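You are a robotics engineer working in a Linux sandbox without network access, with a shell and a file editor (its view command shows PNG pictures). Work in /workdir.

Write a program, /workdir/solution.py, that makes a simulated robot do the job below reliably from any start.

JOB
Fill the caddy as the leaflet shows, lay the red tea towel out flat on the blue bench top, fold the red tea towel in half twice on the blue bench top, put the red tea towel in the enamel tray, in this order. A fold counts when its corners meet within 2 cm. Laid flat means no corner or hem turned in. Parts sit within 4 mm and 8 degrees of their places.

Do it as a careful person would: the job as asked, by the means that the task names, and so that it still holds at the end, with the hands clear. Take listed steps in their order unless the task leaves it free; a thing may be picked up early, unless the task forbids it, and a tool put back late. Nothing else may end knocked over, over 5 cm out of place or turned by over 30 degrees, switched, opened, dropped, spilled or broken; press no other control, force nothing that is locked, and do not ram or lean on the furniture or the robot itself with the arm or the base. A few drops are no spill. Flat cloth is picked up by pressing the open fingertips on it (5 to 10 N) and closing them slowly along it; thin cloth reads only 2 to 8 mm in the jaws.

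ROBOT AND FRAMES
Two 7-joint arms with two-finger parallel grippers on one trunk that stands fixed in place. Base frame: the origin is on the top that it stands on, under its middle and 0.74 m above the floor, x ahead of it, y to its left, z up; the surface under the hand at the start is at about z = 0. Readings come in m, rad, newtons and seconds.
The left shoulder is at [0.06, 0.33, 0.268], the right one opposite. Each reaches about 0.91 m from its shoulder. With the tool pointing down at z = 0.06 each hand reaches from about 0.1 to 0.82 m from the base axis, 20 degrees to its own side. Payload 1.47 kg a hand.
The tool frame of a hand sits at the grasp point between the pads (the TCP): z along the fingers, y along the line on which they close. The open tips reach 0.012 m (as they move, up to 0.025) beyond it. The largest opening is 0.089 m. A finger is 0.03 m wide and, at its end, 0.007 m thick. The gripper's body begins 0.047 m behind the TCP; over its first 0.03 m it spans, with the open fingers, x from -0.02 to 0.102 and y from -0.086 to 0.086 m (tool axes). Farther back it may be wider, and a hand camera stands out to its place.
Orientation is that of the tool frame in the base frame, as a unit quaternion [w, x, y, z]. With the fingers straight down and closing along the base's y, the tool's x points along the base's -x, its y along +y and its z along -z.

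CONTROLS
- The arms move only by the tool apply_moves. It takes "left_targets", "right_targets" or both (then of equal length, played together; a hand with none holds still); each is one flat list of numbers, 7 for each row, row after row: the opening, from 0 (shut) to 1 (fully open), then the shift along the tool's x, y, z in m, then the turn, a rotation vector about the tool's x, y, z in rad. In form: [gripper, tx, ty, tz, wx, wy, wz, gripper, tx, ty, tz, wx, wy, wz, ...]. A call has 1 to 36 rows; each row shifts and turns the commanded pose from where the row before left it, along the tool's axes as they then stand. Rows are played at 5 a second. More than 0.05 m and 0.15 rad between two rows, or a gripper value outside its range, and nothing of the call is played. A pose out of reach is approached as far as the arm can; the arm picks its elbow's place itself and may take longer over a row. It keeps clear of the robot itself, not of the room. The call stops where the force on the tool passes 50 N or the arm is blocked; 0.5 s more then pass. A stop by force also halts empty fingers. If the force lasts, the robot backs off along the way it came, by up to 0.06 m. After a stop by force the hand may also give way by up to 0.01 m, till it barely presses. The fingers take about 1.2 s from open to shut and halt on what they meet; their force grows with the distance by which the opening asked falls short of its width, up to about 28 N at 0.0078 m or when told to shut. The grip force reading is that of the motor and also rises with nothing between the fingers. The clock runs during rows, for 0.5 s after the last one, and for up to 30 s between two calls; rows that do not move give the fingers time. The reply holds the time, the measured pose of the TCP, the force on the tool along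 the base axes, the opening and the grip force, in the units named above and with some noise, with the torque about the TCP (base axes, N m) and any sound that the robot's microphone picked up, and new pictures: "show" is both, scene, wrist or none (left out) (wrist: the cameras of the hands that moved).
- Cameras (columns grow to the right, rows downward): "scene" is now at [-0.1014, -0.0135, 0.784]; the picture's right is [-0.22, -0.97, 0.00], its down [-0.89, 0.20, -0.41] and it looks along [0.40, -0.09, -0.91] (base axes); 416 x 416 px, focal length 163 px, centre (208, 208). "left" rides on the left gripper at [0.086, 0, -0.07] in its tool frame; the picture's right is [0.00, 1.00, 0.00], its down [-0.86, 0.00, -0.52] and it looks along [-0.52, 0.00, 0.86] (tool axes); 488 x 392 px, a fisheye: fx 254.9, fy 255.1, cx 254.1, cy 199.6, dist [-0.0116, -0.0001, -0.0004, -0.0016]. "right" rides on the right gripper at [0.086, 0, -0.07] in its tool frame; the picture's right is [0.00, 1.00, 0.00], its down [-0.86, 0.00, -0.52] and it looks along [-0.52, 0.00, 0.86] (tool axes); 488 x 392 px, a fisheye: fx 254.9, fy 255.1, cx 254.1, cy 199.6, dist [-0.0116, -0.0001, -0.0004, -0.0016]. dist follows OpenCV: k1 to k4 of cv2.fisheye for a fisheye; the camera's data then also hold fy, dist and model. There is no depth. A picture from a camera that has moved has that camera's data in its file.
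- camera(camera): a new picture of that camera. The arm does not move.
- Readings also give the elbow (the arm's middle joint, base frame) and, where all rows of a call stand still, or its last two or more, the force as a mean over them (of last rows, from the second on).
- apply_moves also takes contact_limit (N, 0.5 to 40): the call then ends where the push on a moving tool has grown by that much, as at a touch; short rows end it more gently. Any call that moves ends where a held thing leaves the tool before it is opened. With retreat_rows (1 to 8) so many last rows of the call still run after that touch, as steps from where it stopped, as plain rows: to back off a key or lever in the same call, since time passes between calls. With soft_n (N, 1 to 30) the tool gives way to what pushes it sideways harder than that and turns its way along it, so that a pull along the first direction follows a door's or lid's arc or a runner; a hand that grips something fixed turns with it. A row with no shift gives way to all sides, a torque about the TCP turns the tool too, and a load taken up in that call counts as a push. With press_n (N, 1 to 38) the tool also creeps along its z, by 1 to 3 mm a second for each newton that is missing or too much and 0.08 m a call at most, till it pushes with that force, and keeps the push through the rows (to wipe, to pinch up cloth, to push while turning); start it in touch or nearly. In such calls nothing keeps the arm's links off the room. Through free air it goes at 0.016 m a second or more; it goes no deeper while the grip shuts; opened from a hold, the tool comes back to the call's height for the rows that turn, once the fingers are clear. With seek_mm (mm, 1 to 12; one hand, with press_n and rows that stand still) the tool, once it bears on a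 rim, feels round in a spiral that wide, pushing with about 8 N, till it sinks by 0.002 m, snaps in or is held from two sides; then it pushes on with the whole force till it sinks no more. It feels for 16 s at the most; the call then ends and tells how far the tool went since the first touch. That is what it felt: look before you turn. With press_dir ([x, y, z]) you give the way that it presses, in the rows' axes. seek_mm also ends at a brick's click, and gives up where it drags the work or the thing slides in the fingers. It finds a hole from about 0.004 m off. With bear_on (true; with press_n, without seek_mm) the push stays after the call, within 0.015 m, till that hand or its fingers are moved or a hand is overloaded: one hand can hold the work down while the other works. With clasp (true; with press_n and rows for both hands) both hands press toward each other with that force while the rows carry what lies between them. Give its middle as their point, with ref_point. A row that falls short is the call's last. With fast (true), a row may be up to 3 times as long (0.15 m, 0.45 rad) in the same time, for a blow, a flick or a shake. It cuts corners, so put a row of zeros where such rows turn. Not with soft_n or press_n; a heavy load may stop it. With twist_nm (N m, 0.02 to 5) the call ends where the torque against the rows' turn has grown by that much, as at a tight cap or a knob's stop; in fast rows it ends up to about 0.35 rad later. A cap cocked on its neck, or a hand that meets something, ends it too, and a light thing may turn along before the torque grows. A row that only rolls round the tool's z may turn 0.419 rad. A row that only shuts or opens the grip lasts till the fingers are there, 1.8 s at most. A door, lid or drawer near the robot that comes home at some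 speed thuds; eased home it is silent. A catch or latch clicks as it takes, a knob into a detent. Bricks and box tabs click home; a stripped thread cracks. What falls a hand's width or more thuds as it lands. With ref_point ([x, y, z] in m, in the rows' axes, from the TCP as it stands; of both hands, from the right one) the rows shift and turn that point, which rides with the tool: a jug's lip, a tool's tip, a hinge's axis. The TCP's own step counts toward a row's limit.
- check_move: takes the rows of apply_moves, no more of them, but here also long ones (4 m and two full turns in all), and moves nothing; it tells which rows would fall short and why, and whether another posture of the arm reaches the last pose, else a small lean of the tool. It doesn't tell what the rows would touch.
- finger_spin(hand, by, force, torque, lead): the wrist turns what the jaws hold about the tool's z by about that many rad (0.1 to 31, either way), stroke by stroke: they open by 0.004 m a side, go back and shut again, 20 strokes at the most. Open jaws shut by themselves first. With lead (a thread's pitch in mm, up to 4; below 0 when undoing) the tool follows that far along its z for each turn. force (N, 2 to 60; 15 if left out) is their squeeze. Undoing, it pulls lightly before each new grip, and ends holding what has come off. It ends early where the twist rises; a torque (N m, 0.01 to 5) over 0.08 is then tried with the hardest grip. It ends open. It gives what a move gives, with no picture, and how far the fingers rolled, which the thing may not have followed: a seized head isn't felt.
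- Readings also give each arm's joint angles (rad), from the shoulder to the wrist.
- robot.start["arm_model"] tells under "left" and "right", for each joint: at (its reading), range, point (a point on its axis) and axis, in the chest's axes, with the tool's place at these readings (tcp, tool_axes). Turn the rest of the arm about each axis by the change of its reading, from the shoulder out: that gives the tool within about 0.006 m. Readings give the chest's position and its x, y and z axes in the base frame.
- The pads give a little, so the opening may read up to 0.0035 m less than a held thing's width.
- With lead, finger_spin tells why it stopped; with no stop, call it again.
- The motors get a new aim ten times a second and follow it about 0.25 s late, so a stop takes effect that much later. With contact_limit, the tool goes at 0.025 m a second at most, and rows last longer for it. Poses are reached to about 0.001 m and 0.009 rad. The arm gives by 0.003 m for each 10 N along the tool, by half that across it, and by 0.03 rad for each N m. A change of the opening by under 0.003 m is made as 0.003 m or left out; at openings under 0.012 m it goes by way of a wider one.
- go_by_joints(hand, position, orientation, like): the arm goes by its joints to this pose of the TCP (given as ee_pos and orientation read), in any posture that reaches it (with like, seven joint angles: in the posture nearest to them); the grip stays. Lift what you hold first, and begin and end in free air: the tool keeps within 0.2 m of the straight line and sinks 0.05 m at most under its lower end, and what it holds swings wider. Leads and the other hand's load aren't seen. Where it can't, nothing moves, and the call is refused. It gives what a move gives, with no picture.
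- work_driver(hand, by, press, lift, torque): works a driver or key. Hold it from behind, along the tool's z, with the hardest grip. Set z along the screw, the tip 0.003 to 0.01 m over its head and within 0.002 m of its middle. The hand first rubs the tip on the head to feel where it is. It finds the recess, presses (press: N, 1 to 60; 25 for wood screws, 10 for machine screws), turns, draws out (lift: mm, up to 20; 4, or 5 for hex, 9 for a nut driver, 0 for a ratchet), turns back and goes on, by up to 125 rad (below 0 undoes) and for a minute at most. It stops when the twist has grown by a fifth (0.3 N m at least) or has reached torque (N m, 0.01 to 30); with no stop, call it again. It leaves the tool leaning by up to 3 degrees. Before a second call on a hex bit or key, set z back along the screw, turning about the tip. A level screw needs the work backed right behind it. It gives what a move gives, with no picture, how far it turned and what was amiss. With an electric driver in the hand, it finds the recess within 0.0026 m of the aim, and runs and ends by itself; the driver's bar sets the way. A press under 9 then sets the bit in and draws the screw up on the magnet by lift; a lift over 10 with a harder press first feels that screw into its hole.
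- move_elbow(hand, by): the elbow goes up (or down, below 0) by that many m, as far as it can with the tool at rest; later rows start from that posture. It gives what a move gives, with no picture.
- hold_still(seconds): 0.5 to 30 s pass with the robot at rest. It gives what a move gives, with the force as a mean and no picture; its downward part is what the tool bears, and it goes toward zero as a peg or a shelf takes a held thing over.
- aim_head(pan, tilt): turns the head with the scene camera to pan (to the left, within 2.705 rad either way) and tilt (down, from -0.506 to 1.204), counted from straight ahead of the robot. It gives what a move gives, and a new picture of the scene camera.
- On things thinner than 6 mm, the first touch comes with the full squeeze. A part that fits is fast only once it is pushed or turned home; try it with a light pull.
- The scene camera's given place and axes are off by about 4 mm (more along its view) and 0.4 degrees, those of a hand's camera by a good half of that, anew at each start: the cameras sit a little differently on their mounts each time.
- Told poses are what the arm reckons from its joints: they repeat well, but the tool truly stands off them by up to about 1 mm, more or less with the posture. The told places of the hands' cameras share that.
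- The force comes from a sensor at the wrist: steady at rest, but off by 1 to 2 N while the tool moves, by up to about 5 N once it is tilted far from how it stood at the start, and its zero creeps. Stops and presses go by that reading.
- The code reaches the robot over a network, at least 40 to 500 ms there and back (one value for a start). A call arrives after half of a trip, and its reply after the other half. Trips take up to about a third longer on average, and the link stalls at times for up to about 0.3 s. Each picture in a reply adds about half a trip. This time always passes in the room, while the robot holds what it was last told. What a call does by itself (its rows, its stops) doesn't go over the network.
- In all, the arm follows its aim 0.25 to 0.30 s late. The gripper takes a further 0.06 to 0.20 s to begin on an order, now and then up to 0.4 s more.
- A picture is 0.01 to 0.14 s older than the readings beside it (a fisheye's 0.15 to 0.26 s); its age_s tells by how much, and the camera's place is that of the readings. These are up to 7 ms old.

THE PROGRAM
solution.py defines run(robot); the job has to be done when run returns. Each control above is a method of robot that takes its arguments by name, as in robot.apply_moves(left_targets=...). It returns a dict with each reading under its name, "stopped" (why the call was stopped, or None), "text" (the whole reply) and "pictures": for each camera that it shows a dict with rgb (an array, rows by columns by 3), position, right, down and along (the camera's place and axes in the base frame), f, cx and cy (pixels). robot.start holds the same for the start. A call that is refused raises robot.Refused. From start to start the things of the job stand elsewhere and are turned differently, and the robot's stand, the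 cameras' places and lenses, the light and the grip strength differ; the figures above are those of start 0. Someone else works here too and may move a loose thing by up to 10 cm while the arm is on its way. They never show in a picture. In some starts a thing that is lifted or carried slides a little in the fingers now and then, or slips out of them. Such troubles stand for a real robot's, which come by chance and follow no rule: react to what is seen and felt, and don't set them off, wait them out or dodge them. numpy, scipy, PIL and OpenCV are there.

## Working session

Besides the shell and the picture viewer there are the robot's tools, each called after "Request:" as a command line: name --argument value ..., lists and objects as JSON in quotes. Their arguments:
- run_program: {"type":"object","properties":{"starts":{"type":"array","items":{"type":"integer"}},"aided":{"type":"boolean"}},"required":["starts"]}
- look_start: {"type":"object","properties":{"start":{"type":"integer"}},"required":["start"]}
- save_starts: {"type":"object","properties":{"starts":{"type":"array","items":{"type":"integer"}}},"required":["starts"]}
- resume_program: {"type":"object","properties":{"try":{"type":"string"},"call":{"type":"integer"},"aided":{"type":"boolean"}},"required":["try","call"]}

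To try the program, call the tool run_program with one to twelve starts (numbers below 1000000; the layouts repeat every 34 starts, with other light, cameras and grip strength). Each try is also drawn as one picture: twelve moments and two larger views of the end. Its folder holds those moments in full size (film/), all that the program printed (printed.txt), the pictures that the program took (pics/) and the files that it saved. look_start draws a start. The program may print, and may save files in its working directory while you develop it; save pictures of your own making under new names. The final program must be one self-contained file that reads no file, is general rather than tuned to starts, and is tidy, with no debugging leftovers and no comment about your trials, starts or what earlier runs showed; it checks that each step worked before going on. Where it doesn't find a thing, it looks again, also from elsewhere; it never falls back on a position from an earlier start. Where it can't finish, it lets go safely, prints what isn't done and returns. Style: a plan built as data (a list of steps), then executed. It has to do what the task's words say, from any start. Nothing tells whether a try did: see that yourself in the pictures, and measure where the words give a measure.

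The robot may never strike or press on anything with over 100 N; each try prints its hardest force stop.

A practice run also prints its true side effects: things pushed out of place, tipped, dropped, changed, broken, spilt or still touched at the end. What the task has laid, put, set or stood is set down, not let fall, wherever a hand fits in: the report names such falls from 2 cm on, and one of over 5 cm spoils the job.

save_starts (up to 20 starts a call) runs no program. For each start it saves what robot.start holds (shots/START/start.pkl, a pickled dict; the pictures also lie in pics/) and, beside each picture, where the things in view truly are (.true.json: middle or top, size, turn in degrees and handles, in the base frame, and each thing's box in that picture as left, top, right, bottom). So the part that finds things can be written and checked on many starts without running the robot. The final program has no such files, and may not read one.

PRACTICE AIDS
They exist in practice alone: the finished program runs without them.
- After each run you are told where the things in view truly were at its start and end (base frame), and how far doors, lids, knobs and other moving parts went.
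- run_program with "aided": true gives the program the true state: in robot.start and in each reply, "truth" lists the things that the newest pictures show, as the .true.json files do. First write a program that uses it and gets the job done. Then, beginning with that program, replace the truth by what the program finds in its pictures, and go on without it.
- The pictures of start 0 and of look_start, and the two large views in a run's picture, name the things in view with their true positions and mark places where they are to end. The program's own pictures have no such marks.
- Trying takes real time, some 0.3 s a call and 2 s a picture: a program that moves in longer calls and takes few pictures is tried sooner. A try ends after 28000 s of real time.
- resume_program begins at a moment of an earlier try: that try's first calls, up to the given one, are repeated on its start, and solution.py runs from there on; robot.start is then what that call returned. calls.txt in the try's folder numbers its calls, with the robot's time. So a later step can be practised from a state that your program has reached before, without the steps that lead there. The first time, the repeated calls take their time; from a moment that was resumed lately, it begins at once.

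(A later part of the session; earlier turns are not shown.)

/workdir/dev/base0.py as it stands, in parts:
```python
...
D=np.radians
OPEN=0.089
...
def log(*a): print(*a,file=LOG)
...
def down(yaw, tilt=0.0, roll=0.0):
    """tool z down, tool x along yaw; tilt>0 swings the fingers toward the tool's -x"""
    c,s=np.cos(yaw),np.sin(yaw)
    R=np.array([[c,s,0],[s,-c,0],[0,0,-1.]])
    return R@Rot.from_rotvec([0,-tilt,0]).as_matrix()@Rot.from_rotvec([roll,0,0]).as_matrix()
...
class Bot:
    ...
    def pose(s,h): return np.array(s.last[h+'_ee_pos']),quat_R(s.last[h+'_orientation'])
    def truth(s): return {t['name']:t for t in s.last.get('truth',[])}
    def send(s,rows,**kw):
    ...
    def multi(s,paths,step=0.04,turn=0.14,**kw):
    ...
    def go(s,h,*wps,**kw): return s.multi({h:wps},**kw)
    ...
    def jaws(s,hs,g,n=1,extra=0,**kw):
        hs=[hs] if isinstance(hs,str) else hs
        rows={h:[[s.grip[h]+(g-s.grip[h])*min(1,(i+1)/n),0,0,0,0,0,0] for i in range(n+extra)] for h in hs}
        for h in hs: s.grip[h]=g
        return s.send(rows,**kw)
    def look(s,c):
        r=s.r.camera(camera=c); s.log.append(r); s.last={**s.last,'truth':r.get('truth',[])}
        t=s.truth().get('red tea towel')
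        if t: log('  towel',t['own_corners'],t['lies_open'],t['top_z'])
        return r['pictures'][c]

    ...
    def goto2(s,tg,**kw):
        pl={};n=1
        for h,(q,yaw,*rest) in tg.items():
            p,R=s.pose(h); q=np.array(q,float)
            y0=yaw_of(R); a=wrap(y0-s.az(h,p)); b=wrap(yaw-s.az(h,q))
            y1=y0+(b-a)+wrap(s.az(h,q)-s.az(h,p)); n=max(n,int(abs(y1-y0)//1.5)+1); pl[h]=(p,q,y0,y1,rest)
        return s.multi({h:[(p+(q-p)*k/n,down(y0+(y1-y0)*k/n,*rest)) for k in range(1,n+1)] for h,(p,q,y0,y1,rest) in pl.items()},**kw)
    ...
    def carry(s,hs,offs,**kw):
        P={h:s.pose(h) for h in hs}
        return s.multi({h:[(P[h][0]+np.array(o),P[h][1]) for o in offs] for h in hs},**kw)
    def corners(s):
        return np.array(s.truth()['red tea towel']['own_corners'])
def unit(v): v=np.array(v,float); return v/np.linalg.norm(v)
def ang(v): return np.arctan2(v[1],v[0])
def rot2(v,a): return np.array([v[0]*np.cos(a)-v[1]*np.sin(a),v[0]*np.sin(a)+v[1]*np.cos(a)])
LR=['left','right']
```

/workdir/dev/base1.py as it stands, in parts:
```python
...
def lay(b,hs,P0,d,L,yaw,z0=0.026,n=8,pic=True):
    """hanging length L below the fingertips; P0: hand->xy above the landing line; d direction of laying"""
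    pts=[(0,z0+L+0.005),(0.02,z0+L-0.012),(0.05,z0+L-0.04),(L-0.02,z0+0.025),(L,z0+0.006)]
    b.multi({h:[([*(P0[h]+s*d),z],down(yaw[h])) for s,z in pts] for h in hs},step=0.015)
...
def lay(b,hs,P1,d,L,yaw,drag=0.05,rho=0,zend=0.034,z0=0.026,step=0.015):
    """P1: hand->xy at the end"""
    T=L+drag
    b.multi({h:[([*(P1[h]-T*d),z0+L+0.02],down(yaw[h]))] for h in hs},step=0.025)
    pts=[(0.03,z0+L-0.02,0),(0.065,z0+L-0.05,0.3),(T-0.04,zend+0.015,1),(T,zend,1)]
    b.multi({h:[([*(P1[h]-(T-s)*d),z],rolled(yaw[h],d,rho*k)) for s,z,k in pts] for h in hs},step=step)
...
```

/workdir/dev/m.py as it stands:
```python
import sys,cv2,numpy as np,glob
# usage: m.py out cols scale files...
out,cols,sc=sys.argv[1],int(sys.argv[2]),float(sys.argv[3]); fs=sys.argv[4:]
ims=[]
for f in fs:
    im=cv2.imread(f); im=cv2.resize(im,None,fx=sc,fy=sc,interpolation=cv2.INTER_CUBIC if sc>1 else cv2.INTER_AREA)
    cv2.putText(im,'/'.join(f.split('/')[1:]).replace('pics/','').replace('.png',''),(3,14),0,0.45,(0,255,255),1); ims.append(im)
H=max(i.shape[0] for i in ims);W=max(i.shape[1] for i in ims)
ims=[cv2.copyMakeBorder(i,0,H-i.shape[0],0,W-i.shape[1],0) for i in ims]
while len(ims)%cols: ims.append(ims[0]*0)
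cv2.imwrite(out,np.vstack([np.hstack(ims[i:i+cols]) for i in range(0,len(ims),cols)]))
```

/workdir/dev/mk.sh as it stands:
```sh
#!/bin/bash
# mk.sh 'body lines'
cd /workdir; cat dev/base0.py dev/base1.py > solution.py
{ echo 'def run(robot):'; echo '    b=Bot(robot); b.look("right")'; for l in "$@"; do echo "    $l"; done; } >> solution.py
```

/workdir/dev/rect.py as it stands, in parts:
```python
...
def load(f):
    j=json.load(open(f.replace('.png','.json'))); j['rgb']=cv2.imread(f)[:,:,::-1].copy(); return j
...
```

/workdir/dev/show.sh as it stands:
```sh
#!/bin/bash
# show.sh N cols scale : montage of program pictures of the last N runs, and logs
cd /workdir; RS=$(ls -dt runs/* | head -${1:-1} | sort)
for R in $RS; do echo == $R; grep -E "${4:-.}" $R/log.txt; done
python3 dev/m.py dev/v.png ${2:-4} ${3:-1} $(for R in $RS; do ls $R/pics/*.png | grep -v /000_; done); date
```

```bash
cd /workdir; R=$(ls -dt runs/* | head -1); grep -E 'towel|>>|w 0.00[1-9]' $R/log.txt; python3 dev/m.py dev/v.png 4 1 $(ls $R/pics/*left.png | grep -v /000)
```

```text
  towel [[0.529, -0.076, 0.001], [0.219, -0.081, 0.001], [0.212, -0.533, 0.001], [0.523, -0.529, 0.001]] 0.97 0.006
  right at [0.3747, -0.0987, 0.0264] F [-0.7, -0.5, 5.6] w 0.0022 28.4 t 88.6 elb [ 0.17 -0.32  0.54]
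  towel [[0.514, -0.068, 0.001], [0.249, -0.07, 0.001], [0.208, -0.527, 0.001], [0.523, -0.525, 0.001]] 0.95 0.022
  right at [0.3739, -0.1001, 0.0637] F [-0.4, 0.0, -0.2] w 0.0022 28.0 t 89.5 elb [ 0.12 -0.31  0.56]
  towel [[0.508, -0.068, 0.001], [0.26, -0.068, 0.001], [0.208, -0.522, 0.001], [0.524, -0.519, 0.001]] 0.91 0.054
  right at [0.3733, -0.099, 0.0306] F [0.0, 0.1, 0.2] w 0.0022 28.0 t 90.3 elb [ 0.17 -0.32  0.54]
  towel [[0.538, -0.077, 0.001], [0.247, -0.069, 0.001], [0.208, -0.522, 0.001], [0.523, -0.521, 0.001]] 0.95 0.021
  right at [0.3614, -0.0983, 0.0261] F [-2.7, 0.6, 9.5] w 0.0022 27.4 t 108.4 elb [ 0.17 -0.33  0.54]
  towel [[0.537, -0.071, 0.001], [0.268, -0.068, 0.001], [0.205, -0.514, 0.001], [0.521, -0.525, 0.001]] 0.94 0.016
  right at [0.3602, -0.0997, 0.0632] F [0.0, 0.0, -0.2] w 0.0022 27.9 t 109.7 elb [ 0.11 -0.3   0.56]
  towel [[0.538, -0.071, 0.001], [0.284, -0.068, 0.001], [0.205, -0.51, 0.001], [0.52, -0.525, 0.001]] 0.92 0.053
  right at [0.3603, -0.0996, 0.0294] F [0.0, 0.5, 1.0] w 0.0022 27.9 t 110.5 elb [ 0.17 -0.33  0.55]
  towel [[0.539, -0.071, 0.001], [0.27, -0.068, 0.001], [0.205, -0.511, 0.001], [0.52, -0.525, 0.001]] 0.93 0.022
  right at [0.3885, -0.099, 0.0265] F [-2.1, -0.8, 8.6] w 0.0048 6.1 t 132.2 elb [ 0.19 -0.34  0.54]
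  towel [[0.523, -0.068, 0.004], [0.292, -0.068, 0.001], [0.205, -0.5, 0.001], [0.521, -0.516, 0.001]] 0.87 0.023
  right at [0.388, -0.1002, 0.0635] F [0.2, -0.1, -0.4] w 0.0041 4.6 t 133.2 elb [ 0.15 -0.33  0.55]
  towel [[0.522, -0.068, 0.001], [0.304, -0.068, 0.001], [0.206, -0.496, 0.001], [0.521, -0.515, 0.001]] 0.86 0.051
  right at [0.3885, -0.0998, 0.0307] F [-0.1, 0.2, 0.4] w 0.0041 4.6 t 134.1 elb [ 0.19 -0.33  0.54]
  towel [[0.522, -0.068, 0.001], [0.288, -0.068, 0.001], [0.206, -0.496, 0.001], [0.521, -0.515, 0.001]] 0.88 0.027
  right at [0.3755, -0.0988, 0.0261] F [-0.1, -1.2, 8.1] w 0.0048 4.3 t 157.1 elb [ 0.18 -0.33  0.54]
  towel [[0.531, -0.068, 0.003], [0.319, -0.068, 0.003], [0.204, -0.489, 0.001], [0.519, -0.516, 0.001]] 0.86 0.018
  right at [0.3735, -0.0998, 0.0641] F [-0.3, 0.3, -0.3] w 0.0044 4.0 t 158.2 elb [ 0.13 -0.32  0.56]
  towel [[0.52, -0.068, 0.003], [0.323, -0.072, 0.001], [0.204, -0.486, 0.001], [0.519, -0.511, 0.001]] 0.82 0.056
  right at [0.3736, -0.1001, 0.0299] F [-0.1, 0.3, 0.0] w 0.0044 3.3 t 159.2 elb [ 0.18 -0.33  0.54]
  towel [[0.521, -0.068, 0.003], [0.299, -0.068, 0.001], [0.204, -0.487, 0.001], [0.519, -0.511, 0.001]] 0.85 0.021
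```

View /workdir/dev/v.png

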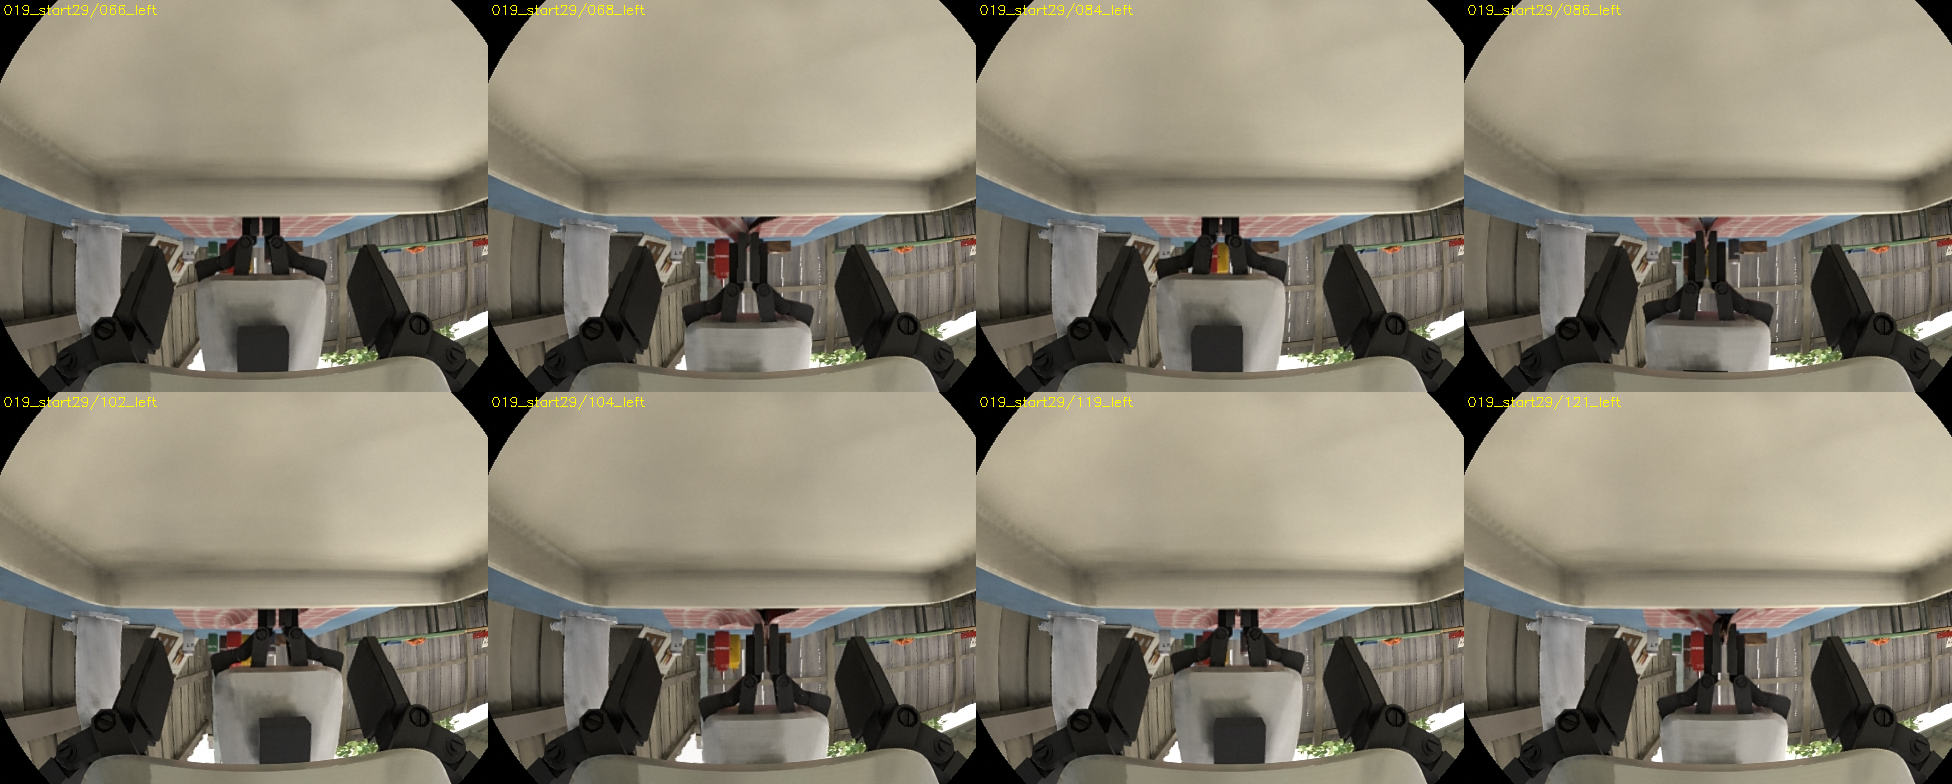

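```bash
cd /workdir; python3 - <<'E'
import pickle,numpy as np
T=pickle.load(open('dev/truth.pkl','rb'))
np.set_printoptions(precision=3,suppress=True,linewidth=200)
for s in range(0,34,2):
    t=T[s]['red tea towel']; o=np.array(t['own_corners']); c=np.array(t['corners'])
    d=o[1,:2]-o[3,:2]; a=np.arctan2(d[1],d[0])-np.arctan2(.31,.45); u=np.array([np.cos(a),np.sin(a)]); v=np.array([-u[1],u[0]])
    f=lambda p:np.round([(p[:2]-o[3,:2])@u*1000,(p[:2]-o[3,:2])@v*1000,p[2]*1000]).astype(int)
    print(s,[f(p).tolist() for p in c],[f(o[k]).tolist() for k in(0,2)])
E
```

```text
0 [[0, 0, 4], [334, 12, 11], [450, 310, 4], [159, 307, 8]] [[256, 77, 2], [201, 169, 2]]
2 [[0, 0, 4], [333, 11, 11], [450, 310, 4], [159, 306, 8]] [[256, 76, 2], [201, 167, 2]]
4 [[0, 0, 4], [334, 11, 10], [449, 310, 4], [159, 306, 8]] [[256, 75, 2], [201, 167, 2]]
6 [[0, 0, 3], [334, 12, 10], [449, 310, 4], [159, 306, 8]] [[256, 75, 2], [200, 166, 2]]
8 [[0, 0, 4], [334, 11, 10], [449, 309, 4], [158, 306, 8]] [[257, 75, 2], [201, 166, 2]]
10 [[0, 0, 4], [334, 12, 10], [449, 310, 4], [159, 306, 8]] [[257, 76, 2], [201, 168, 2]]
12 [[0, 0, 4], [333, 11, 10], [449, 309, 4], [158, 307, 8]] [[255, 75, 2], [201, 167, 2]]
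14 [[0, 0, 4], [334, 12, 10], [450, 310, 5], [159, 307, 8]] [[256, 75, 2], [201, 168, 2]]
16 [[0, 0, 4], [334, 12, 11], [449, 309, 4], [159, 306, 8]] [[256, 76, 2], [202, 168, 2]]
18 [[0, 0, 4], [333, 12, 11], [449, 310, 4], [158, 307, 8]] [[256, 77, 2], [200, 168, 2]]
20 [[0, 0, 4], [334, 12, 11], [449, 310, 5], [158, 306, 8]] [[256, 76, 2], [201, 167, 2]]
22 [[0, 0, 3], [333, 11, 11], [449, 309, 4], [159, 306, 8]] [[256, 75, 2], [201, 167, 2]]
24 [[0, 0, 4], [334, 12, 11], [449, 310, 4], [158, 306, 8]] [[256, 76, 2], [201, 167, 2]]
26 [[0, 0, 3], [335, 12, 11], [450, 310, 4], [159, 306, 8]] [[256, 76, 2], [202, 166, 2]]
28 [[0, 0, 4], [333, 12, 11], [449, 309, 4], [158, 306, 8]] [[255, 76, 2], [202, 167, 2]]
30 [[0, 0, 4], [334, 11, 10], [450, 310, 4], [159, 306, 8]] [[258, 74, 2], [201, 167, 2]]
32 [[0, 0, 4], [334, 11, 10], [449, 309, 4], [159, 305, 8]] [[255, 75, 2], [201, 167, 2]]
```

```bash
cd /workdir; cat >> dev/base1.py <<'E'
def unpinch(b,hs,w,f=4):
    ws=[0]*3+list(np.arange(0.014,w,0.008))+[w,w]
    for h in hs: b.grip[h]=w/OPEN
    b.send({h:[[x/OPEN,0,0,0,0,0,0] for x in ws] for h in hs},press_n=f)
    b.carry(hs,[[0,0,0.03]])
def pinch2(b,tg,w,f,dw=0.005):
    for h in tg: b.grip[h]=w/OPEN
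    b.goto2({h:([*p[:2],0.045],y) for h,(p,y) in tg.items()})
    b.goto2({h:([*p[:2],0.032],y) for h,(p,y) in tg.items()},step=0.02)
    ws=[w]*5+list(np.arange(w-dw,0.0125,-dw))+[0,0]
    for h in tg: b.grip[h]=0
    return b.send({h:[[x/OPEN,0,0,0,0,0,0] for x in ws] for h in tg},press_n=f)
def stat(b,trials,a=0.2):
    first=True
    for w,f,bias in trials:
        c=b.corners()[:,:2]
        G={};Y={};V={}
        for h,(i,j,sg) in{'left':(0,1,-1),'right':(3,2,1)}.items():
            v=unit(c[j]-c[i]); u=rot2(v,-np.pi/2); V[h]=v
            G[h]=(c[i]+c[j])/2+sg*(0.225-a)*u+bias*v; Y[h]=ang(sg*u)
        if first: b.goto2({h:([*G[h],0.12],Y[h]) for h in LR}); first=False
        pinch2(b,{h:(G[h],Y[h]) for h in LR},w,f)
        b.carry(LR,[[0,0,0.012]])
        b.look('right'); c2=b.corners()[:,:2]; o=[]
        for h,(i,j) in{'left':(0,1),'right':(3,2)}.items():
            p=b.pose(h)[0][:2]
            o.append('%s len0 %.0f far %.0f near %.0f diff %.0f w %.1f F %.0f'%(h,1000*np.linalg.norm(c[i]-c[j]),1000*(p-c2[i])@V[h],1000*(c2[j]-p)@V[h],1000*(c2[j]+c2[i]-2*p)@V[h],1000*b.last[h+'_gripper_width'],b.last[h+'_finger_force']))
        log('STAT',w,f,bias,' | '.join(o))
        b.carry(LR,[[0,0,-0.01]])
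        unpinch(b,LR,0.07); b.look('right')
E
dev/mk.sh "stat(b,[(w,8,bi) for w in (0.036,0.044,0.028) for bi in (0,0.004,-0.004,0.008)])"
```

```text
(no output)
```

Request:
resume_program --try "runs/016_start29" --call 41 --aided true

```text
start 29: the program ran to its end; ended at 295 s after 110 calls; force stops 0; side effects: none; picture: runs/020_start29/film.png
truly, at the start (base frame, m): sauce caddy middle [0.47, -0.767, 0.017], turned 97.0 degrees; tomato sauce bottle middle [0.312, -0.599, 0.065], turned 175.0 degrees; mustard bottle middle [0.34, -0.731, 0.065], turned 67.0 degrees; relish bottle middle [0.268, -0.766, 0.065], turned -162.0 degrees; salt pot middle [0.19, -0.567, 0.035], turned 131.0 degrees; pepper pot middle [0.412, -0.597, 0.035], turned -53.0 degrees; herb pot middle [0.237, -0.688, 0.035], turned -180.0 degrees; red tea towel middle [0.381, -0.293, 0.003], its own corners [[0.452, -0.25, 0.002], [0.188, -0.098, 0.004], [0.37, -0.319, 0.002], [0.569, -0.489, 0.004]], 72% lying open; blue bench top top [0.24, -0.3, 0.0], turned 90.0 degrees; towel tray top [0.395, 0.045, 0.004], turned 90.0 degrees; enamel tray middle [0.395, 0.045, 0.015], turned 90.0 degrees; leaflet middle [0.049, -0.667, 0.133], turned 92.0 degrees
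truly, at the end (base frame, m): sauce caddy middle [0.47, -0.767, 0.017], turned 97.0 degrees; tomato sauce bottle middle [0.312, -0.599, 0.065], turned 175.0 degrees; mustard bottle middle [0.34, -0.731, 0.065], turned 67.0 degrees; salt pot middle [0.19, -0.567, 0.035], turned 131.0 degrees; pepper pot middle [0.412, -0.597, 0.035], turned -53.0 degrees; red tea towel middle [0.386, -0.298, 0.002], its own corners [[0.516, -0.068, 0.004], [0.223, -0.084, 0.001], [0.266, -0.54, 0.001], [0.549, -0.5, 0.001]], 94% lying open; blue bench top top [0.24, -0.3, 0.0], turned 90.0 degrees; towel tray top [0.395, 0.045, 0.004], turned 90.0 degrees; enamel tray middle [0.395, 0.045, 0.015], turned 90.0 degrees; leaflet middle [0.049, -0.667, 0.133], turned 92.0 degrees
```

```bash
cd /workdir; R=$(ls -dt runs/* | head -1); grep -E 'STAT|>>' $R/log.txt; python3 dev/m.py dev/v.png 6 0.65 $(ls $R/pics/*right.png | grep -v /000 | tail -24)
```

```text
STAT 0.036 8 0 left len0 310 far 155 near 146 diff -10 w 0.0 F 22 | right len0 311 far 143 near 138 diff -4 w 2.2 F 28
STAT 0.036 8 0.004 left len0 309 far 139 near 144 diff 5 w 1.9 F 28 | right len0 312 far 144 near 137 diff -6 w 2.2 F 28
STAT 0.036 8 -0.004 left len0 308 far 135 near 143 diff 8 w 2.2 F 28 | right len0 305 far 126 near 138 diff 12 w 1.9 F 28
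STAT 0.036 8 0.008 left len0 307 far 149 near 128 diff -21 w 2.2 F 27 | right len0 279 far 154 near 121 diff -33 w 1.9 F 28
STAT 0.044 8 0 left len0 286 far 150 near 126 diff -24 w 3.0 F 4 | right len0 297 far 122 near 148 diff 26 w 2.2 F 6
STAT 0.044 8 0.004 left len0 300 far 149 near 127 diff -22 w 3.0 F 6 | right len0 304 far 142 near 133 diff -8 w 3.3 F 6
STAT 0.044 8 -0.004 left len0 294 far 149 near 126 diff -22 w 3.0 F 3 | right len0 289 far 126 near 147 diff 21 w 3.0 F 6
STAT 0.044 8 0.008 left len0 295 far 147 near 126 diff -21 w 3.0 F 3 | right len0 293 far 140 near 137 diff -2 w 3.0 F 5
  >> stopped in row 1 (right hand): the held thing left the tool; the commanded pose is now the measured one
STAT 0.028 8 0 left len0 303 far 148 near 141 diff -7 w 1.9 F 8 | right len0 285 far 151 near 134 diff -16 w 0.0 F 6
  >> stopped in row 1 (right hand): the held thing left the tool; the commanded pose is now the measured one
STAT 0.028 8 0.004 left len0 296 far 152 near 119 diff -33 w 2.2 F 8 | right len0 302 far 155 near 141 diff -14 w 0.0 F 23
STAT 0.028 8 -0.004 left len0 280 far 120 near 156 diff 37 w 2.2 F 6 | right len0 296 far 154 near 138 diff -16 w 1.9 F 7
STAT 0.028 8 0.008 left len0 299 far 146 near 144 diff -2 w 2.2 F 2 | right len0 280 far 159 near 120 diff -39 w 2.2 F 3
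```

View /workdir/dev/v.png

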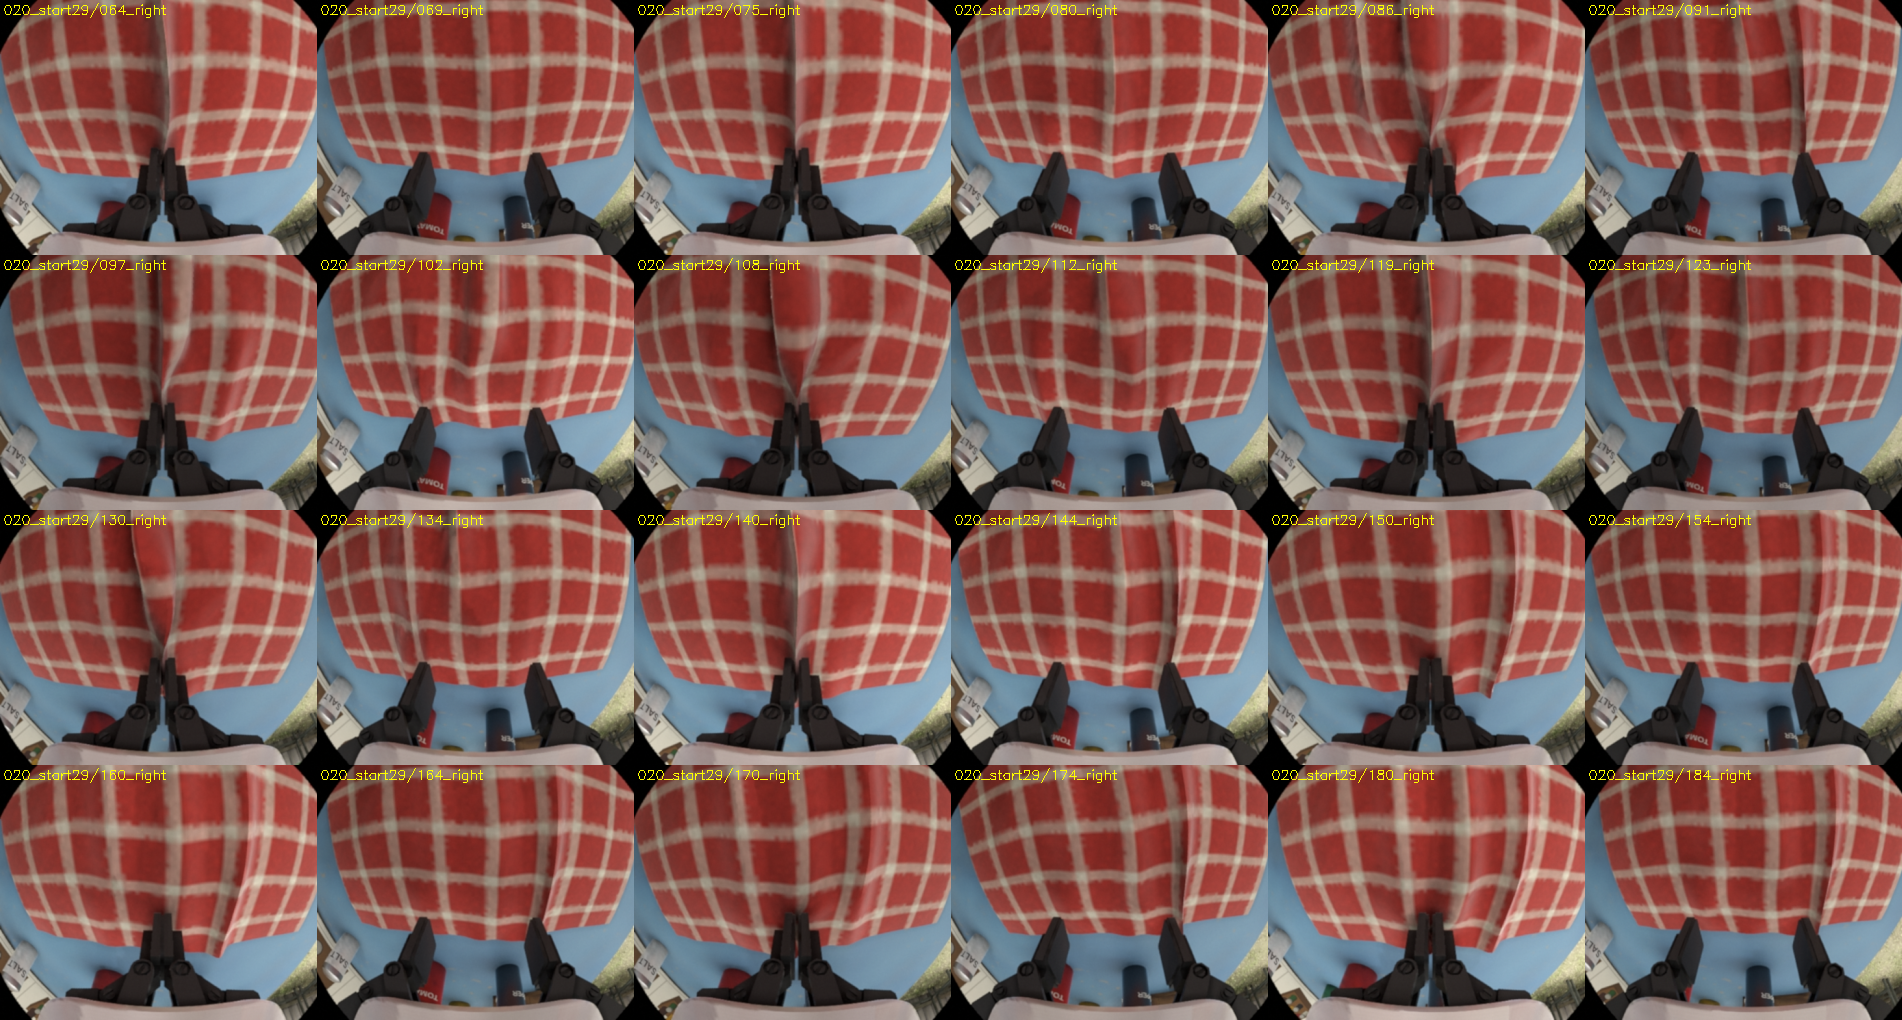

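```bash
cd /workdir; cat >> dev/base1.py <<'E'
def pinch2(b,tg,w,f,dw=0.005,z=0.032):
    for h in tg: b.grip[h]=w/OPEN
    b.goto2({h:([*p[:2],z+0.02],y) for h,(p,y) in tg.items()})
    b.goto2({h:([*p[:2],z],y) for h,(p,y) in tg.items()},step=0.02)
    n=int(np.ceil((w-0.018)/dw))
    ws=[w]*5+list(np.linspace(w,0.018,n+1)[1:])+[0,0]
    for h in tg: b.grip[h]=0
    return b.send({h:[[x/OPEN,0,0,0,0,0,0] for x in ws] for h in tg},press_n=f)
def gaps(b):
    c=b.corners(); d=lambda i,j:round(1000*np.linalg.norm(c[i]-c[j]))
    log('GAPS 01',d(0,1),'32',d(3,2),'03',d(0,3),'12',d(1,2),'02',d(0,2),'13',d(1,3))
def hang1(b,a=0.2,w=0.037,f=9,xe=0.48):
    c=b.corners()[:,:2]; m=c.mean(0)
    u=unit(c[0]+c[1]-c[2]-c[3]); v=rot2(u,np.pi/2)
    IJ={'left':(0,1,-1),'right':(3,2,1)}
    G={h:(c[i]+c[j])/2+sg*(0.225-a)*u for h,(i,j,sg) in IJ.items()}
    Y={'left':ang(-u),'right':ang(u)}
    b.goto2({h:([*G[h],0.12],Y[h]) for h in LR})
    todo=list(LR)
    for k in range(4):
        pinch2(b,{h:(G[h],Y[h]) for h in todo},w,f)
        b.carry(todo,[[0,0,0.012]]); b.look('right'); c=b.corners()[:,:2]; bad=[]
        for h in todo:
            i,j,sg=IJ[h]; df=(c[i]+c[j]-2*b.pose(h)[0][:2])@v; log('STAT',h,round(df*1000),b.last[h+'_gripper_width'])
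            if abs(df)>0.014 or b.last[h+'_gripper_width']<0.001: bad.append(h); G[h]=G[h]+v*np.clip(df*0.25,-0.006,0.006)
        todo=bad
        if not todo: break
        b.jaws(todo,0.05/OPEN,extra=1)
    b.multi({h:[([*G[h],0.19],down(Y[h]))] for h in LR},step=0.02)
    b.look('right')
    P1={h:G[h]+v*(m[0]-xe) for h in LR}
    lay(b,LR,P1,-v,0.14,Y,drag=0.04)
    b.jaws(LR,0.04/OPEN,extra=1)
    b.carry(LR,[[0.03,0,0.01],[0.03,0,0.08]],step=0.02)
    b.goto2({'left':([0.4,0.25,0.2],D(-30))})
    b.goto2({'right':([0.42,m[1],0.2],D(0),D(0))})
    b.look('right'); gaps(b)
def hang2(b,w=0.04,f=9,xe=0.29):
    c=b.corners()[:,:2]
    u=unit(c[0]+c[1]-c[2]-c[3]); v=rot2(u,np.pi/2)
    G=c.mean(0)-0.075*v; Y=ang(-v); h='right'
    pinch2(b,{h:(G,Y)},w,f,z=0.035); b.carry([h],[[0,0,0.012]]); b.look(h); c=b.corners()[:,:2]
    log('STAT2',np.round((c-b.pose(h)[0][:2])@u*1000),b.last[h+'_gripper_width'])
    b.go(h,([*G,0.27],down(Y)),step=0.02); b.look('scene')
    P1=np.array([xe,G[1]]); d=np.array([-1.,0])
    b.go(h,([xe+0.25,G[1],0.27],down(D(90))),step=0.02,turn=0.08); b.look('scene')
    lay(b,[h],{h:P1},d,0.21,{h:D(90)},drag=0.04,zend=0.037)
    b.look(h)
    b.jaws(h,0.045/OPEN,extra=1)
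    b.carry([h],[[-0.03,0,0.01],[-0.03,0,0.05]],step=0.02)
    b.goto2({'right':([0.42,G[1],0.16],D(0),D(0))})
    b.look('right'); gaps(b)
E
dev/mk.sh "hang1(b)" "hang2(b)"
```

```text
(no output)
```

Request:
resume_program --try "runs/016_start29" --call 41 --aided true

```text
start 29: the program ran to its end; ended at 159 s after 44 calls; force stops 0; side effects: none; picture: runs/021_start29/film.png
truly, at the start (base frame, m): sauce caddy middle [0.47, -0.767, 0.017], turned 97.0 degrees; tomato sauce bottle middle [0.312, -0.599, 0.065], turned 175.0 degrees; mustard bottle middle [0.34, -0.731, 0.065], turned 67.0 degrees; relish bottle middle [0.268, -0.766, 0.065], turned -162.0 degrees; salt pot middle [0.19, -0.567, 0.035], turned 131.0 degrees; pepper pot middle [0.412, -0.597, 0.035], turned -53.0 degrees; herb pot middle [0.237, -0.688, 0.035], turned -180.0 degrees; red tea towel middle [0.381, -0.293, 0.003], its own corners [[0.452, -0.25, 0.002], [0.188, -0.098, 0.004], [0.37, -0.319, 0.002], [0.569, -0.489, 0.004]], 72% lying open; blue bench top top [0.24, -0.3, 0.0], turned 90.0 degrees; towel tray top [0.395, 0.045, 0.004], turned 90.0 degrees; enamel tray middle [0.395, 0.045, 0.015], turned 90.0 degrees; leaflet middle [0.049, -0.667, 0.133], turned 92.0 degrees
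truly, at the end (base frame, m): sauce caddy middle [0.47, -0.767, 0.017], turned 97.0 degrees; tomato sauce bottle middle [0.312, -0.599, 0.065], turned 175.0 degrees; mustard bottle middle [0.34, -0.731, 0.065], turned 67.0 degrees; relish bottle middle [0.268, -0.766, 0.065], turned -162.0 degrees; salt pot middle [0.19, -0.567, 0.035], turned 131.0 degrees; pepper pot middle [0.412, -0.597, 0.035], turned -53.0 degrees; herb pot middle [0.237, -0.688, 0.035], turned -180.0 degrees; red tea towel middle [0.409, -0.299, 0.012], its own corners [[0.464, -0.249, 0.001], [0.427, -0.324, 0.001], [0.502, -0.365, 0.001], [0.554, -0.28, 0.001]], 28% lying open; blue bench top top [0.24, -0.3, 0.0], turned 90.0 degrees; towel tray top [0.395, 0.045, 0.004], turned 90.0 degrees; enamel tray middle [0.395, 0.045, 0.015], turned 90.0 degrees
```

```bash
cd /workdir; dev/show.sh 1 5 0.78 'towel|>>|STAT|GAPS'
```

```text
== runs/021_start29
  towel [[0.529, -0.076, 0.001], [0.219, -0.081, 0.001], [0.212, -0.533, 0.001], [0.523, -0.529, 0.001]] 0.97 0.006
  towel [[0.521, -0.076, 0.001], [0.235, -0.078, 0.001], [0.23, -0.537, 0.001], [0.491, -0.533, 0.001]] 0.9 0.026
STAT left -7 0.0
STAT right 15 0.0022
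  towel [[0.524, -0.079, 0.001], [0.249, -0.083, 0.001], [0.242, -0.541, 0.001], [0.5, -0.537, 0.001]] 0.88 0.025
STAT left -20 0.0022
STAT right -17 0.0033
  towel [[0.515, -0.079, 0.001], [0.26, -0.081, 0.001], [0.247, -0.54, 0.001], [0.492, -0.537, 0.001]] 0.83 0.034
STAT left -13 0.01
STAT right -6 0.0022
  towel [[0.403, -0.085, 0.027], [0.394, -0.088, 0.047], [0.356, -0.54, 0.049], [0.365, -0.537, 0.047]] 0.14 0.192
  towel [[0.354, -0.082, 0.001], [0.364, -0.085, 0.003], [0.351, -0.541, 0.002], [0.358, -0.537, 0.001]] 0.51 0.018
GAPS 01 11 32 8 03 455 12 456 02 459 13 452
  towel [[0.363, -0.095, 0.001], [0.371, -0.105, 0.003], [0.346, -0.52, 0.001], [0.356, -0.52, 0.001]] 0.47 0.035
STAT2 [ 216.  206. -209. -209.] 0.0022
  towel [[0.487, -0.264, 0.001], [0.43, -0.293, 0.025], [0.374, -0.311, 0.029], [0.454, -0.345, 0.001]] 0.13 0.262
  towel [[0.488, -0.251, 0.001], [0.501, -0.326, 0.026], [0.531, -0.373, 0.029], [0.54, -0.328, 0.001]] 0.13 0.258
  towel [[0.464, -0.249, 0.001], [0.428, -0.324, 0.001], [0.502, -0.365, 0.001], [0.554, -0.28, 0.001]] 0.27 0.045
  towel [[0.464, -0.249, 0.001], [0.427, -0.324, 0.001], [0.502, -0.365, 0.001], [0.554, -0.28, 0.001]] 0.28 0.043
GAPS 01 84 32 100 03 95 12 85 02 122 13 134
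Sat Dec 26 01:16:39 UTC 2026
```

View /workdir/dev/v.png

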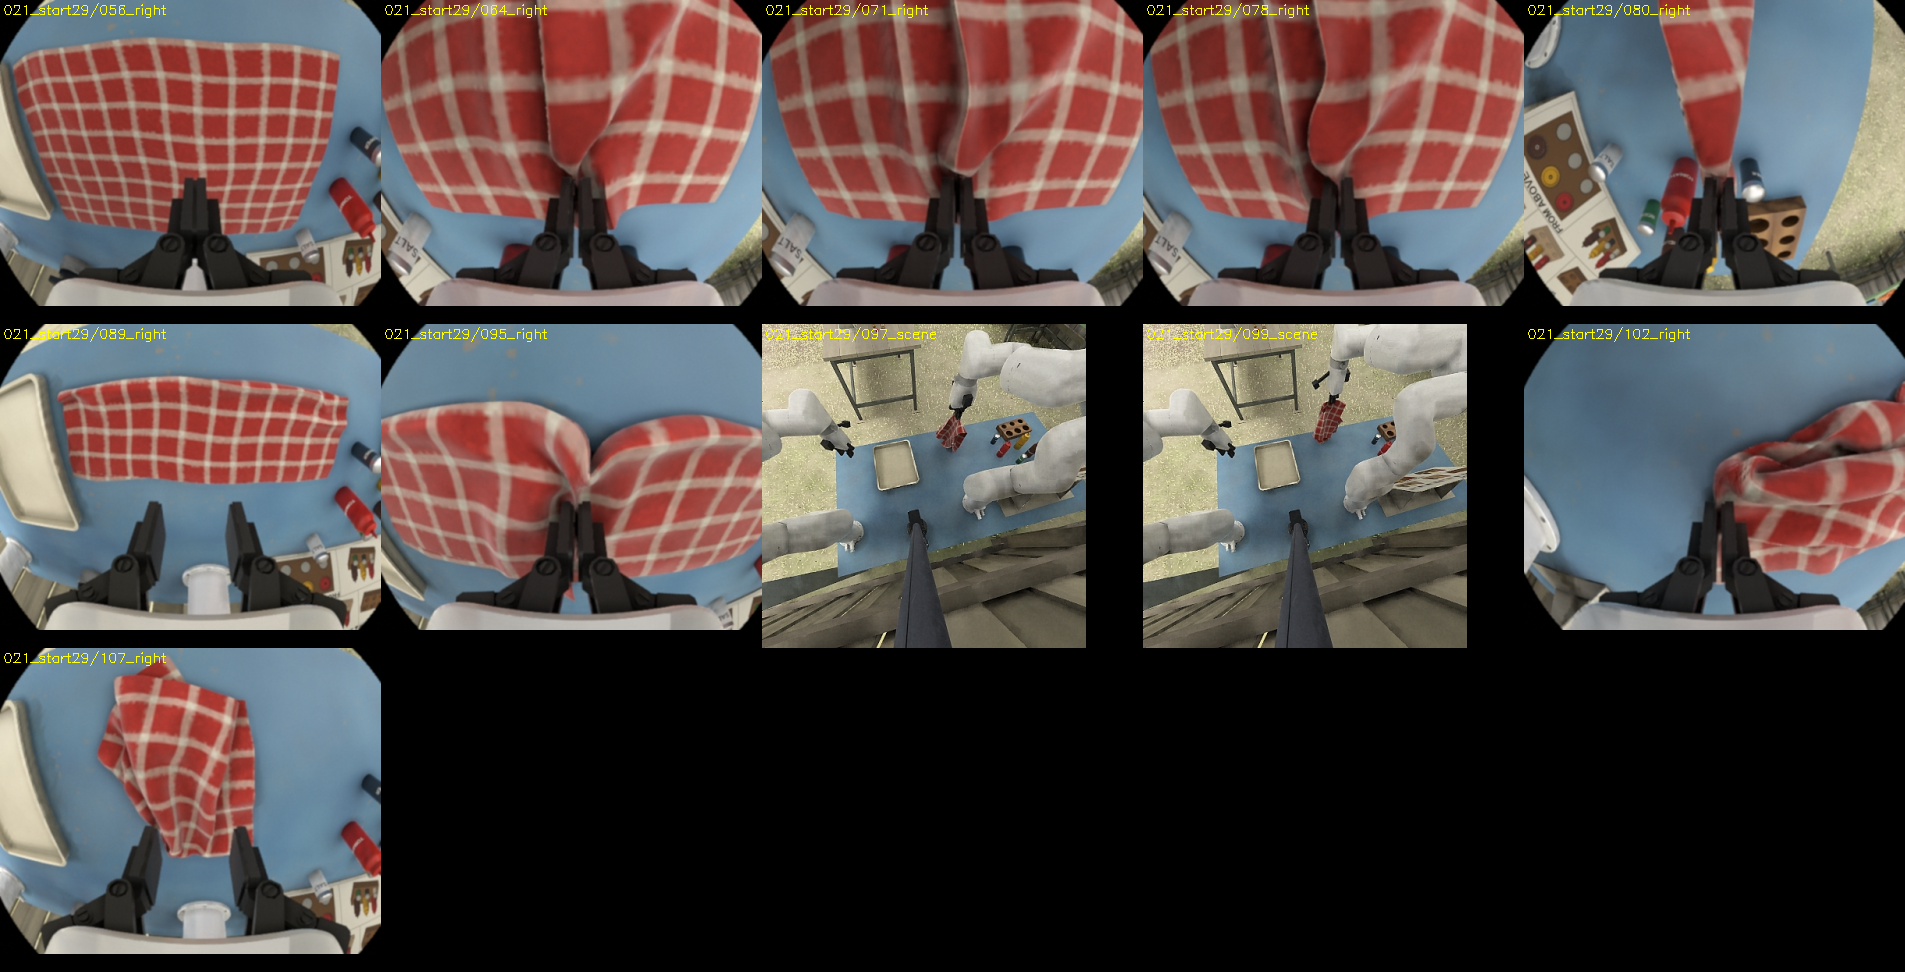

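```bash
cd /workdir; cat >> dev/base1.py <<'E'
def pairpose(c,z,a,d,t):
    """centre c, direction a from right hand to left, spacing d, lean t apart"""
    e=np.array([np.cos(a),np.sin(a)])
    return {'left':([*(c+e*d/2),z],a,t),'right':([*(c-e*d/2),z],a+np.pi,t)}
E
dev/mk.sh "b.grip={h:0.04/OPEN for h in LR}" \
"for c,a in (([0.38,-0.17],90),([0.38,-0.12],0),([0.38,-0.28],20),([0.38,-0.28],0)):" \
"  for t in (0,15):" \
"    log('CASE',c,a,t); b.goto2(pairpose(np.array(c),0.1,D(a),0.22,D(t)))" \
"    b.goto2(pairpose(np.array(c),0.1,D(a),0.04,D(t)),step=0.005); log('D',np.linalg.norm(b.pose('left')[0]-b.pose('right')[0])); b.look('scene')" \
"    b.goto2(pairpose(np.array(c),0.1,D(a),0.22,D(t)))"; cat runs/021_start29/calls.txt | sed -n 60,75p
```

```text
60 109.0 s camera
61 111.2 s apply_moves
62 111.3 s camera
63 112.5 s apply_moves
64 116.7 s apply_moves
65 118.3 s apply_moves
66 120.1 s apply_moves
67 123.4 s apply_moves
68 126.4 s apply_moves
69 126.5 s camera
70 127.9 s apply_moves
71 128.9 s apply_moves
72 137.7 s apply_moves
73 138.4 s apply_moves
74 138.5 s camera
75 141.5 s apply_moves
```

Request:
resume_program --try "runs/016_start29" --call 41 --aided true

```text
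start 29: the program ran to its end; ended at 142 s after 35 calls; force stops 2, the hardest at 57 N; side effects: none; picture: runs/022_start29/film.png
truly, at the start (base frame, m): sauce caddy middle [0.47, -0.767, 0.017], turned 97.0 degrees; tomato sauce bottle middle [0.312, -0.599, 0.065], turned 175.0 degrees; mustard bottle middle [0.34, -0.731, 0.065], turned 67.0 degrees; relish bottle middle [0.268, -0.766, 0.065], turned -162.0 degrees; salt pot middle [0.19, -0.567, 0.035], turned 131.0 degrees; pepper pot middle [0.412, -0.597, 0.035], turned -53.0 degrees; herb pot middle [0.237, -0.688, 0.035], turned -180.0 degrees; red tea towel middle [0.381, -0.293, 0.003], its own corners [[0.452, -0.25, 0.002], [0.188, -0.098, 0.004], [0.37, -0.319, 0.002], [0.569, -0.489, 0.004]], 72% lying open; blue bench top top [0.24, -0.3, 0.0], turned 90.0 degrees; towel tray top [0.395, 0.045, 0.004], turned 90.0 degrees; enamel tray middle [0.395, 0.045, 0.015], turned 90.0 degrees; leaflet middle [0.049, -0.667, 0.133], turned 92.0 degrees
truly, at the end (base frame, m): sauce caddy middle [0.47, -0.767, 0.017], turned 97.0 degrees; tomato sauce bottle middle [0.312, -0.599, 0.065], turned 175.0 degrees; mustard bottle middle [0.34, -0.731, 0.065], turned 67.0 degrees; relish bottle middle [0.268, -0.766, 0.065], turned -162.0 degrees; salt pot middle [0.19, -0.567, 0.035], turned 131.0 degrees; pepper pot middle [0.412, -0.597, 0.035], turned -53.0 degrees; herb pot middle [0.237, -0.688, 0.035], turned -180.0 degrees; red tea towel middle [0.369, -0.31, 0.001], its own corners [[0.529, -0.076, 0.001], [0.219, -0.081, 0.001], [0.212, -0.533, 0.001], [0.523, -0.529, 0.001]], 97% lying open; blue bench top top [0.24, -0.3, 0.0], turned 90.0 degrees; towel tray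 top [0.395, 0.045, 0.004], turned 90.0 degrees; enamel tray middle [0.395, 0.045, 0.015], turned 90.0 degrees
```

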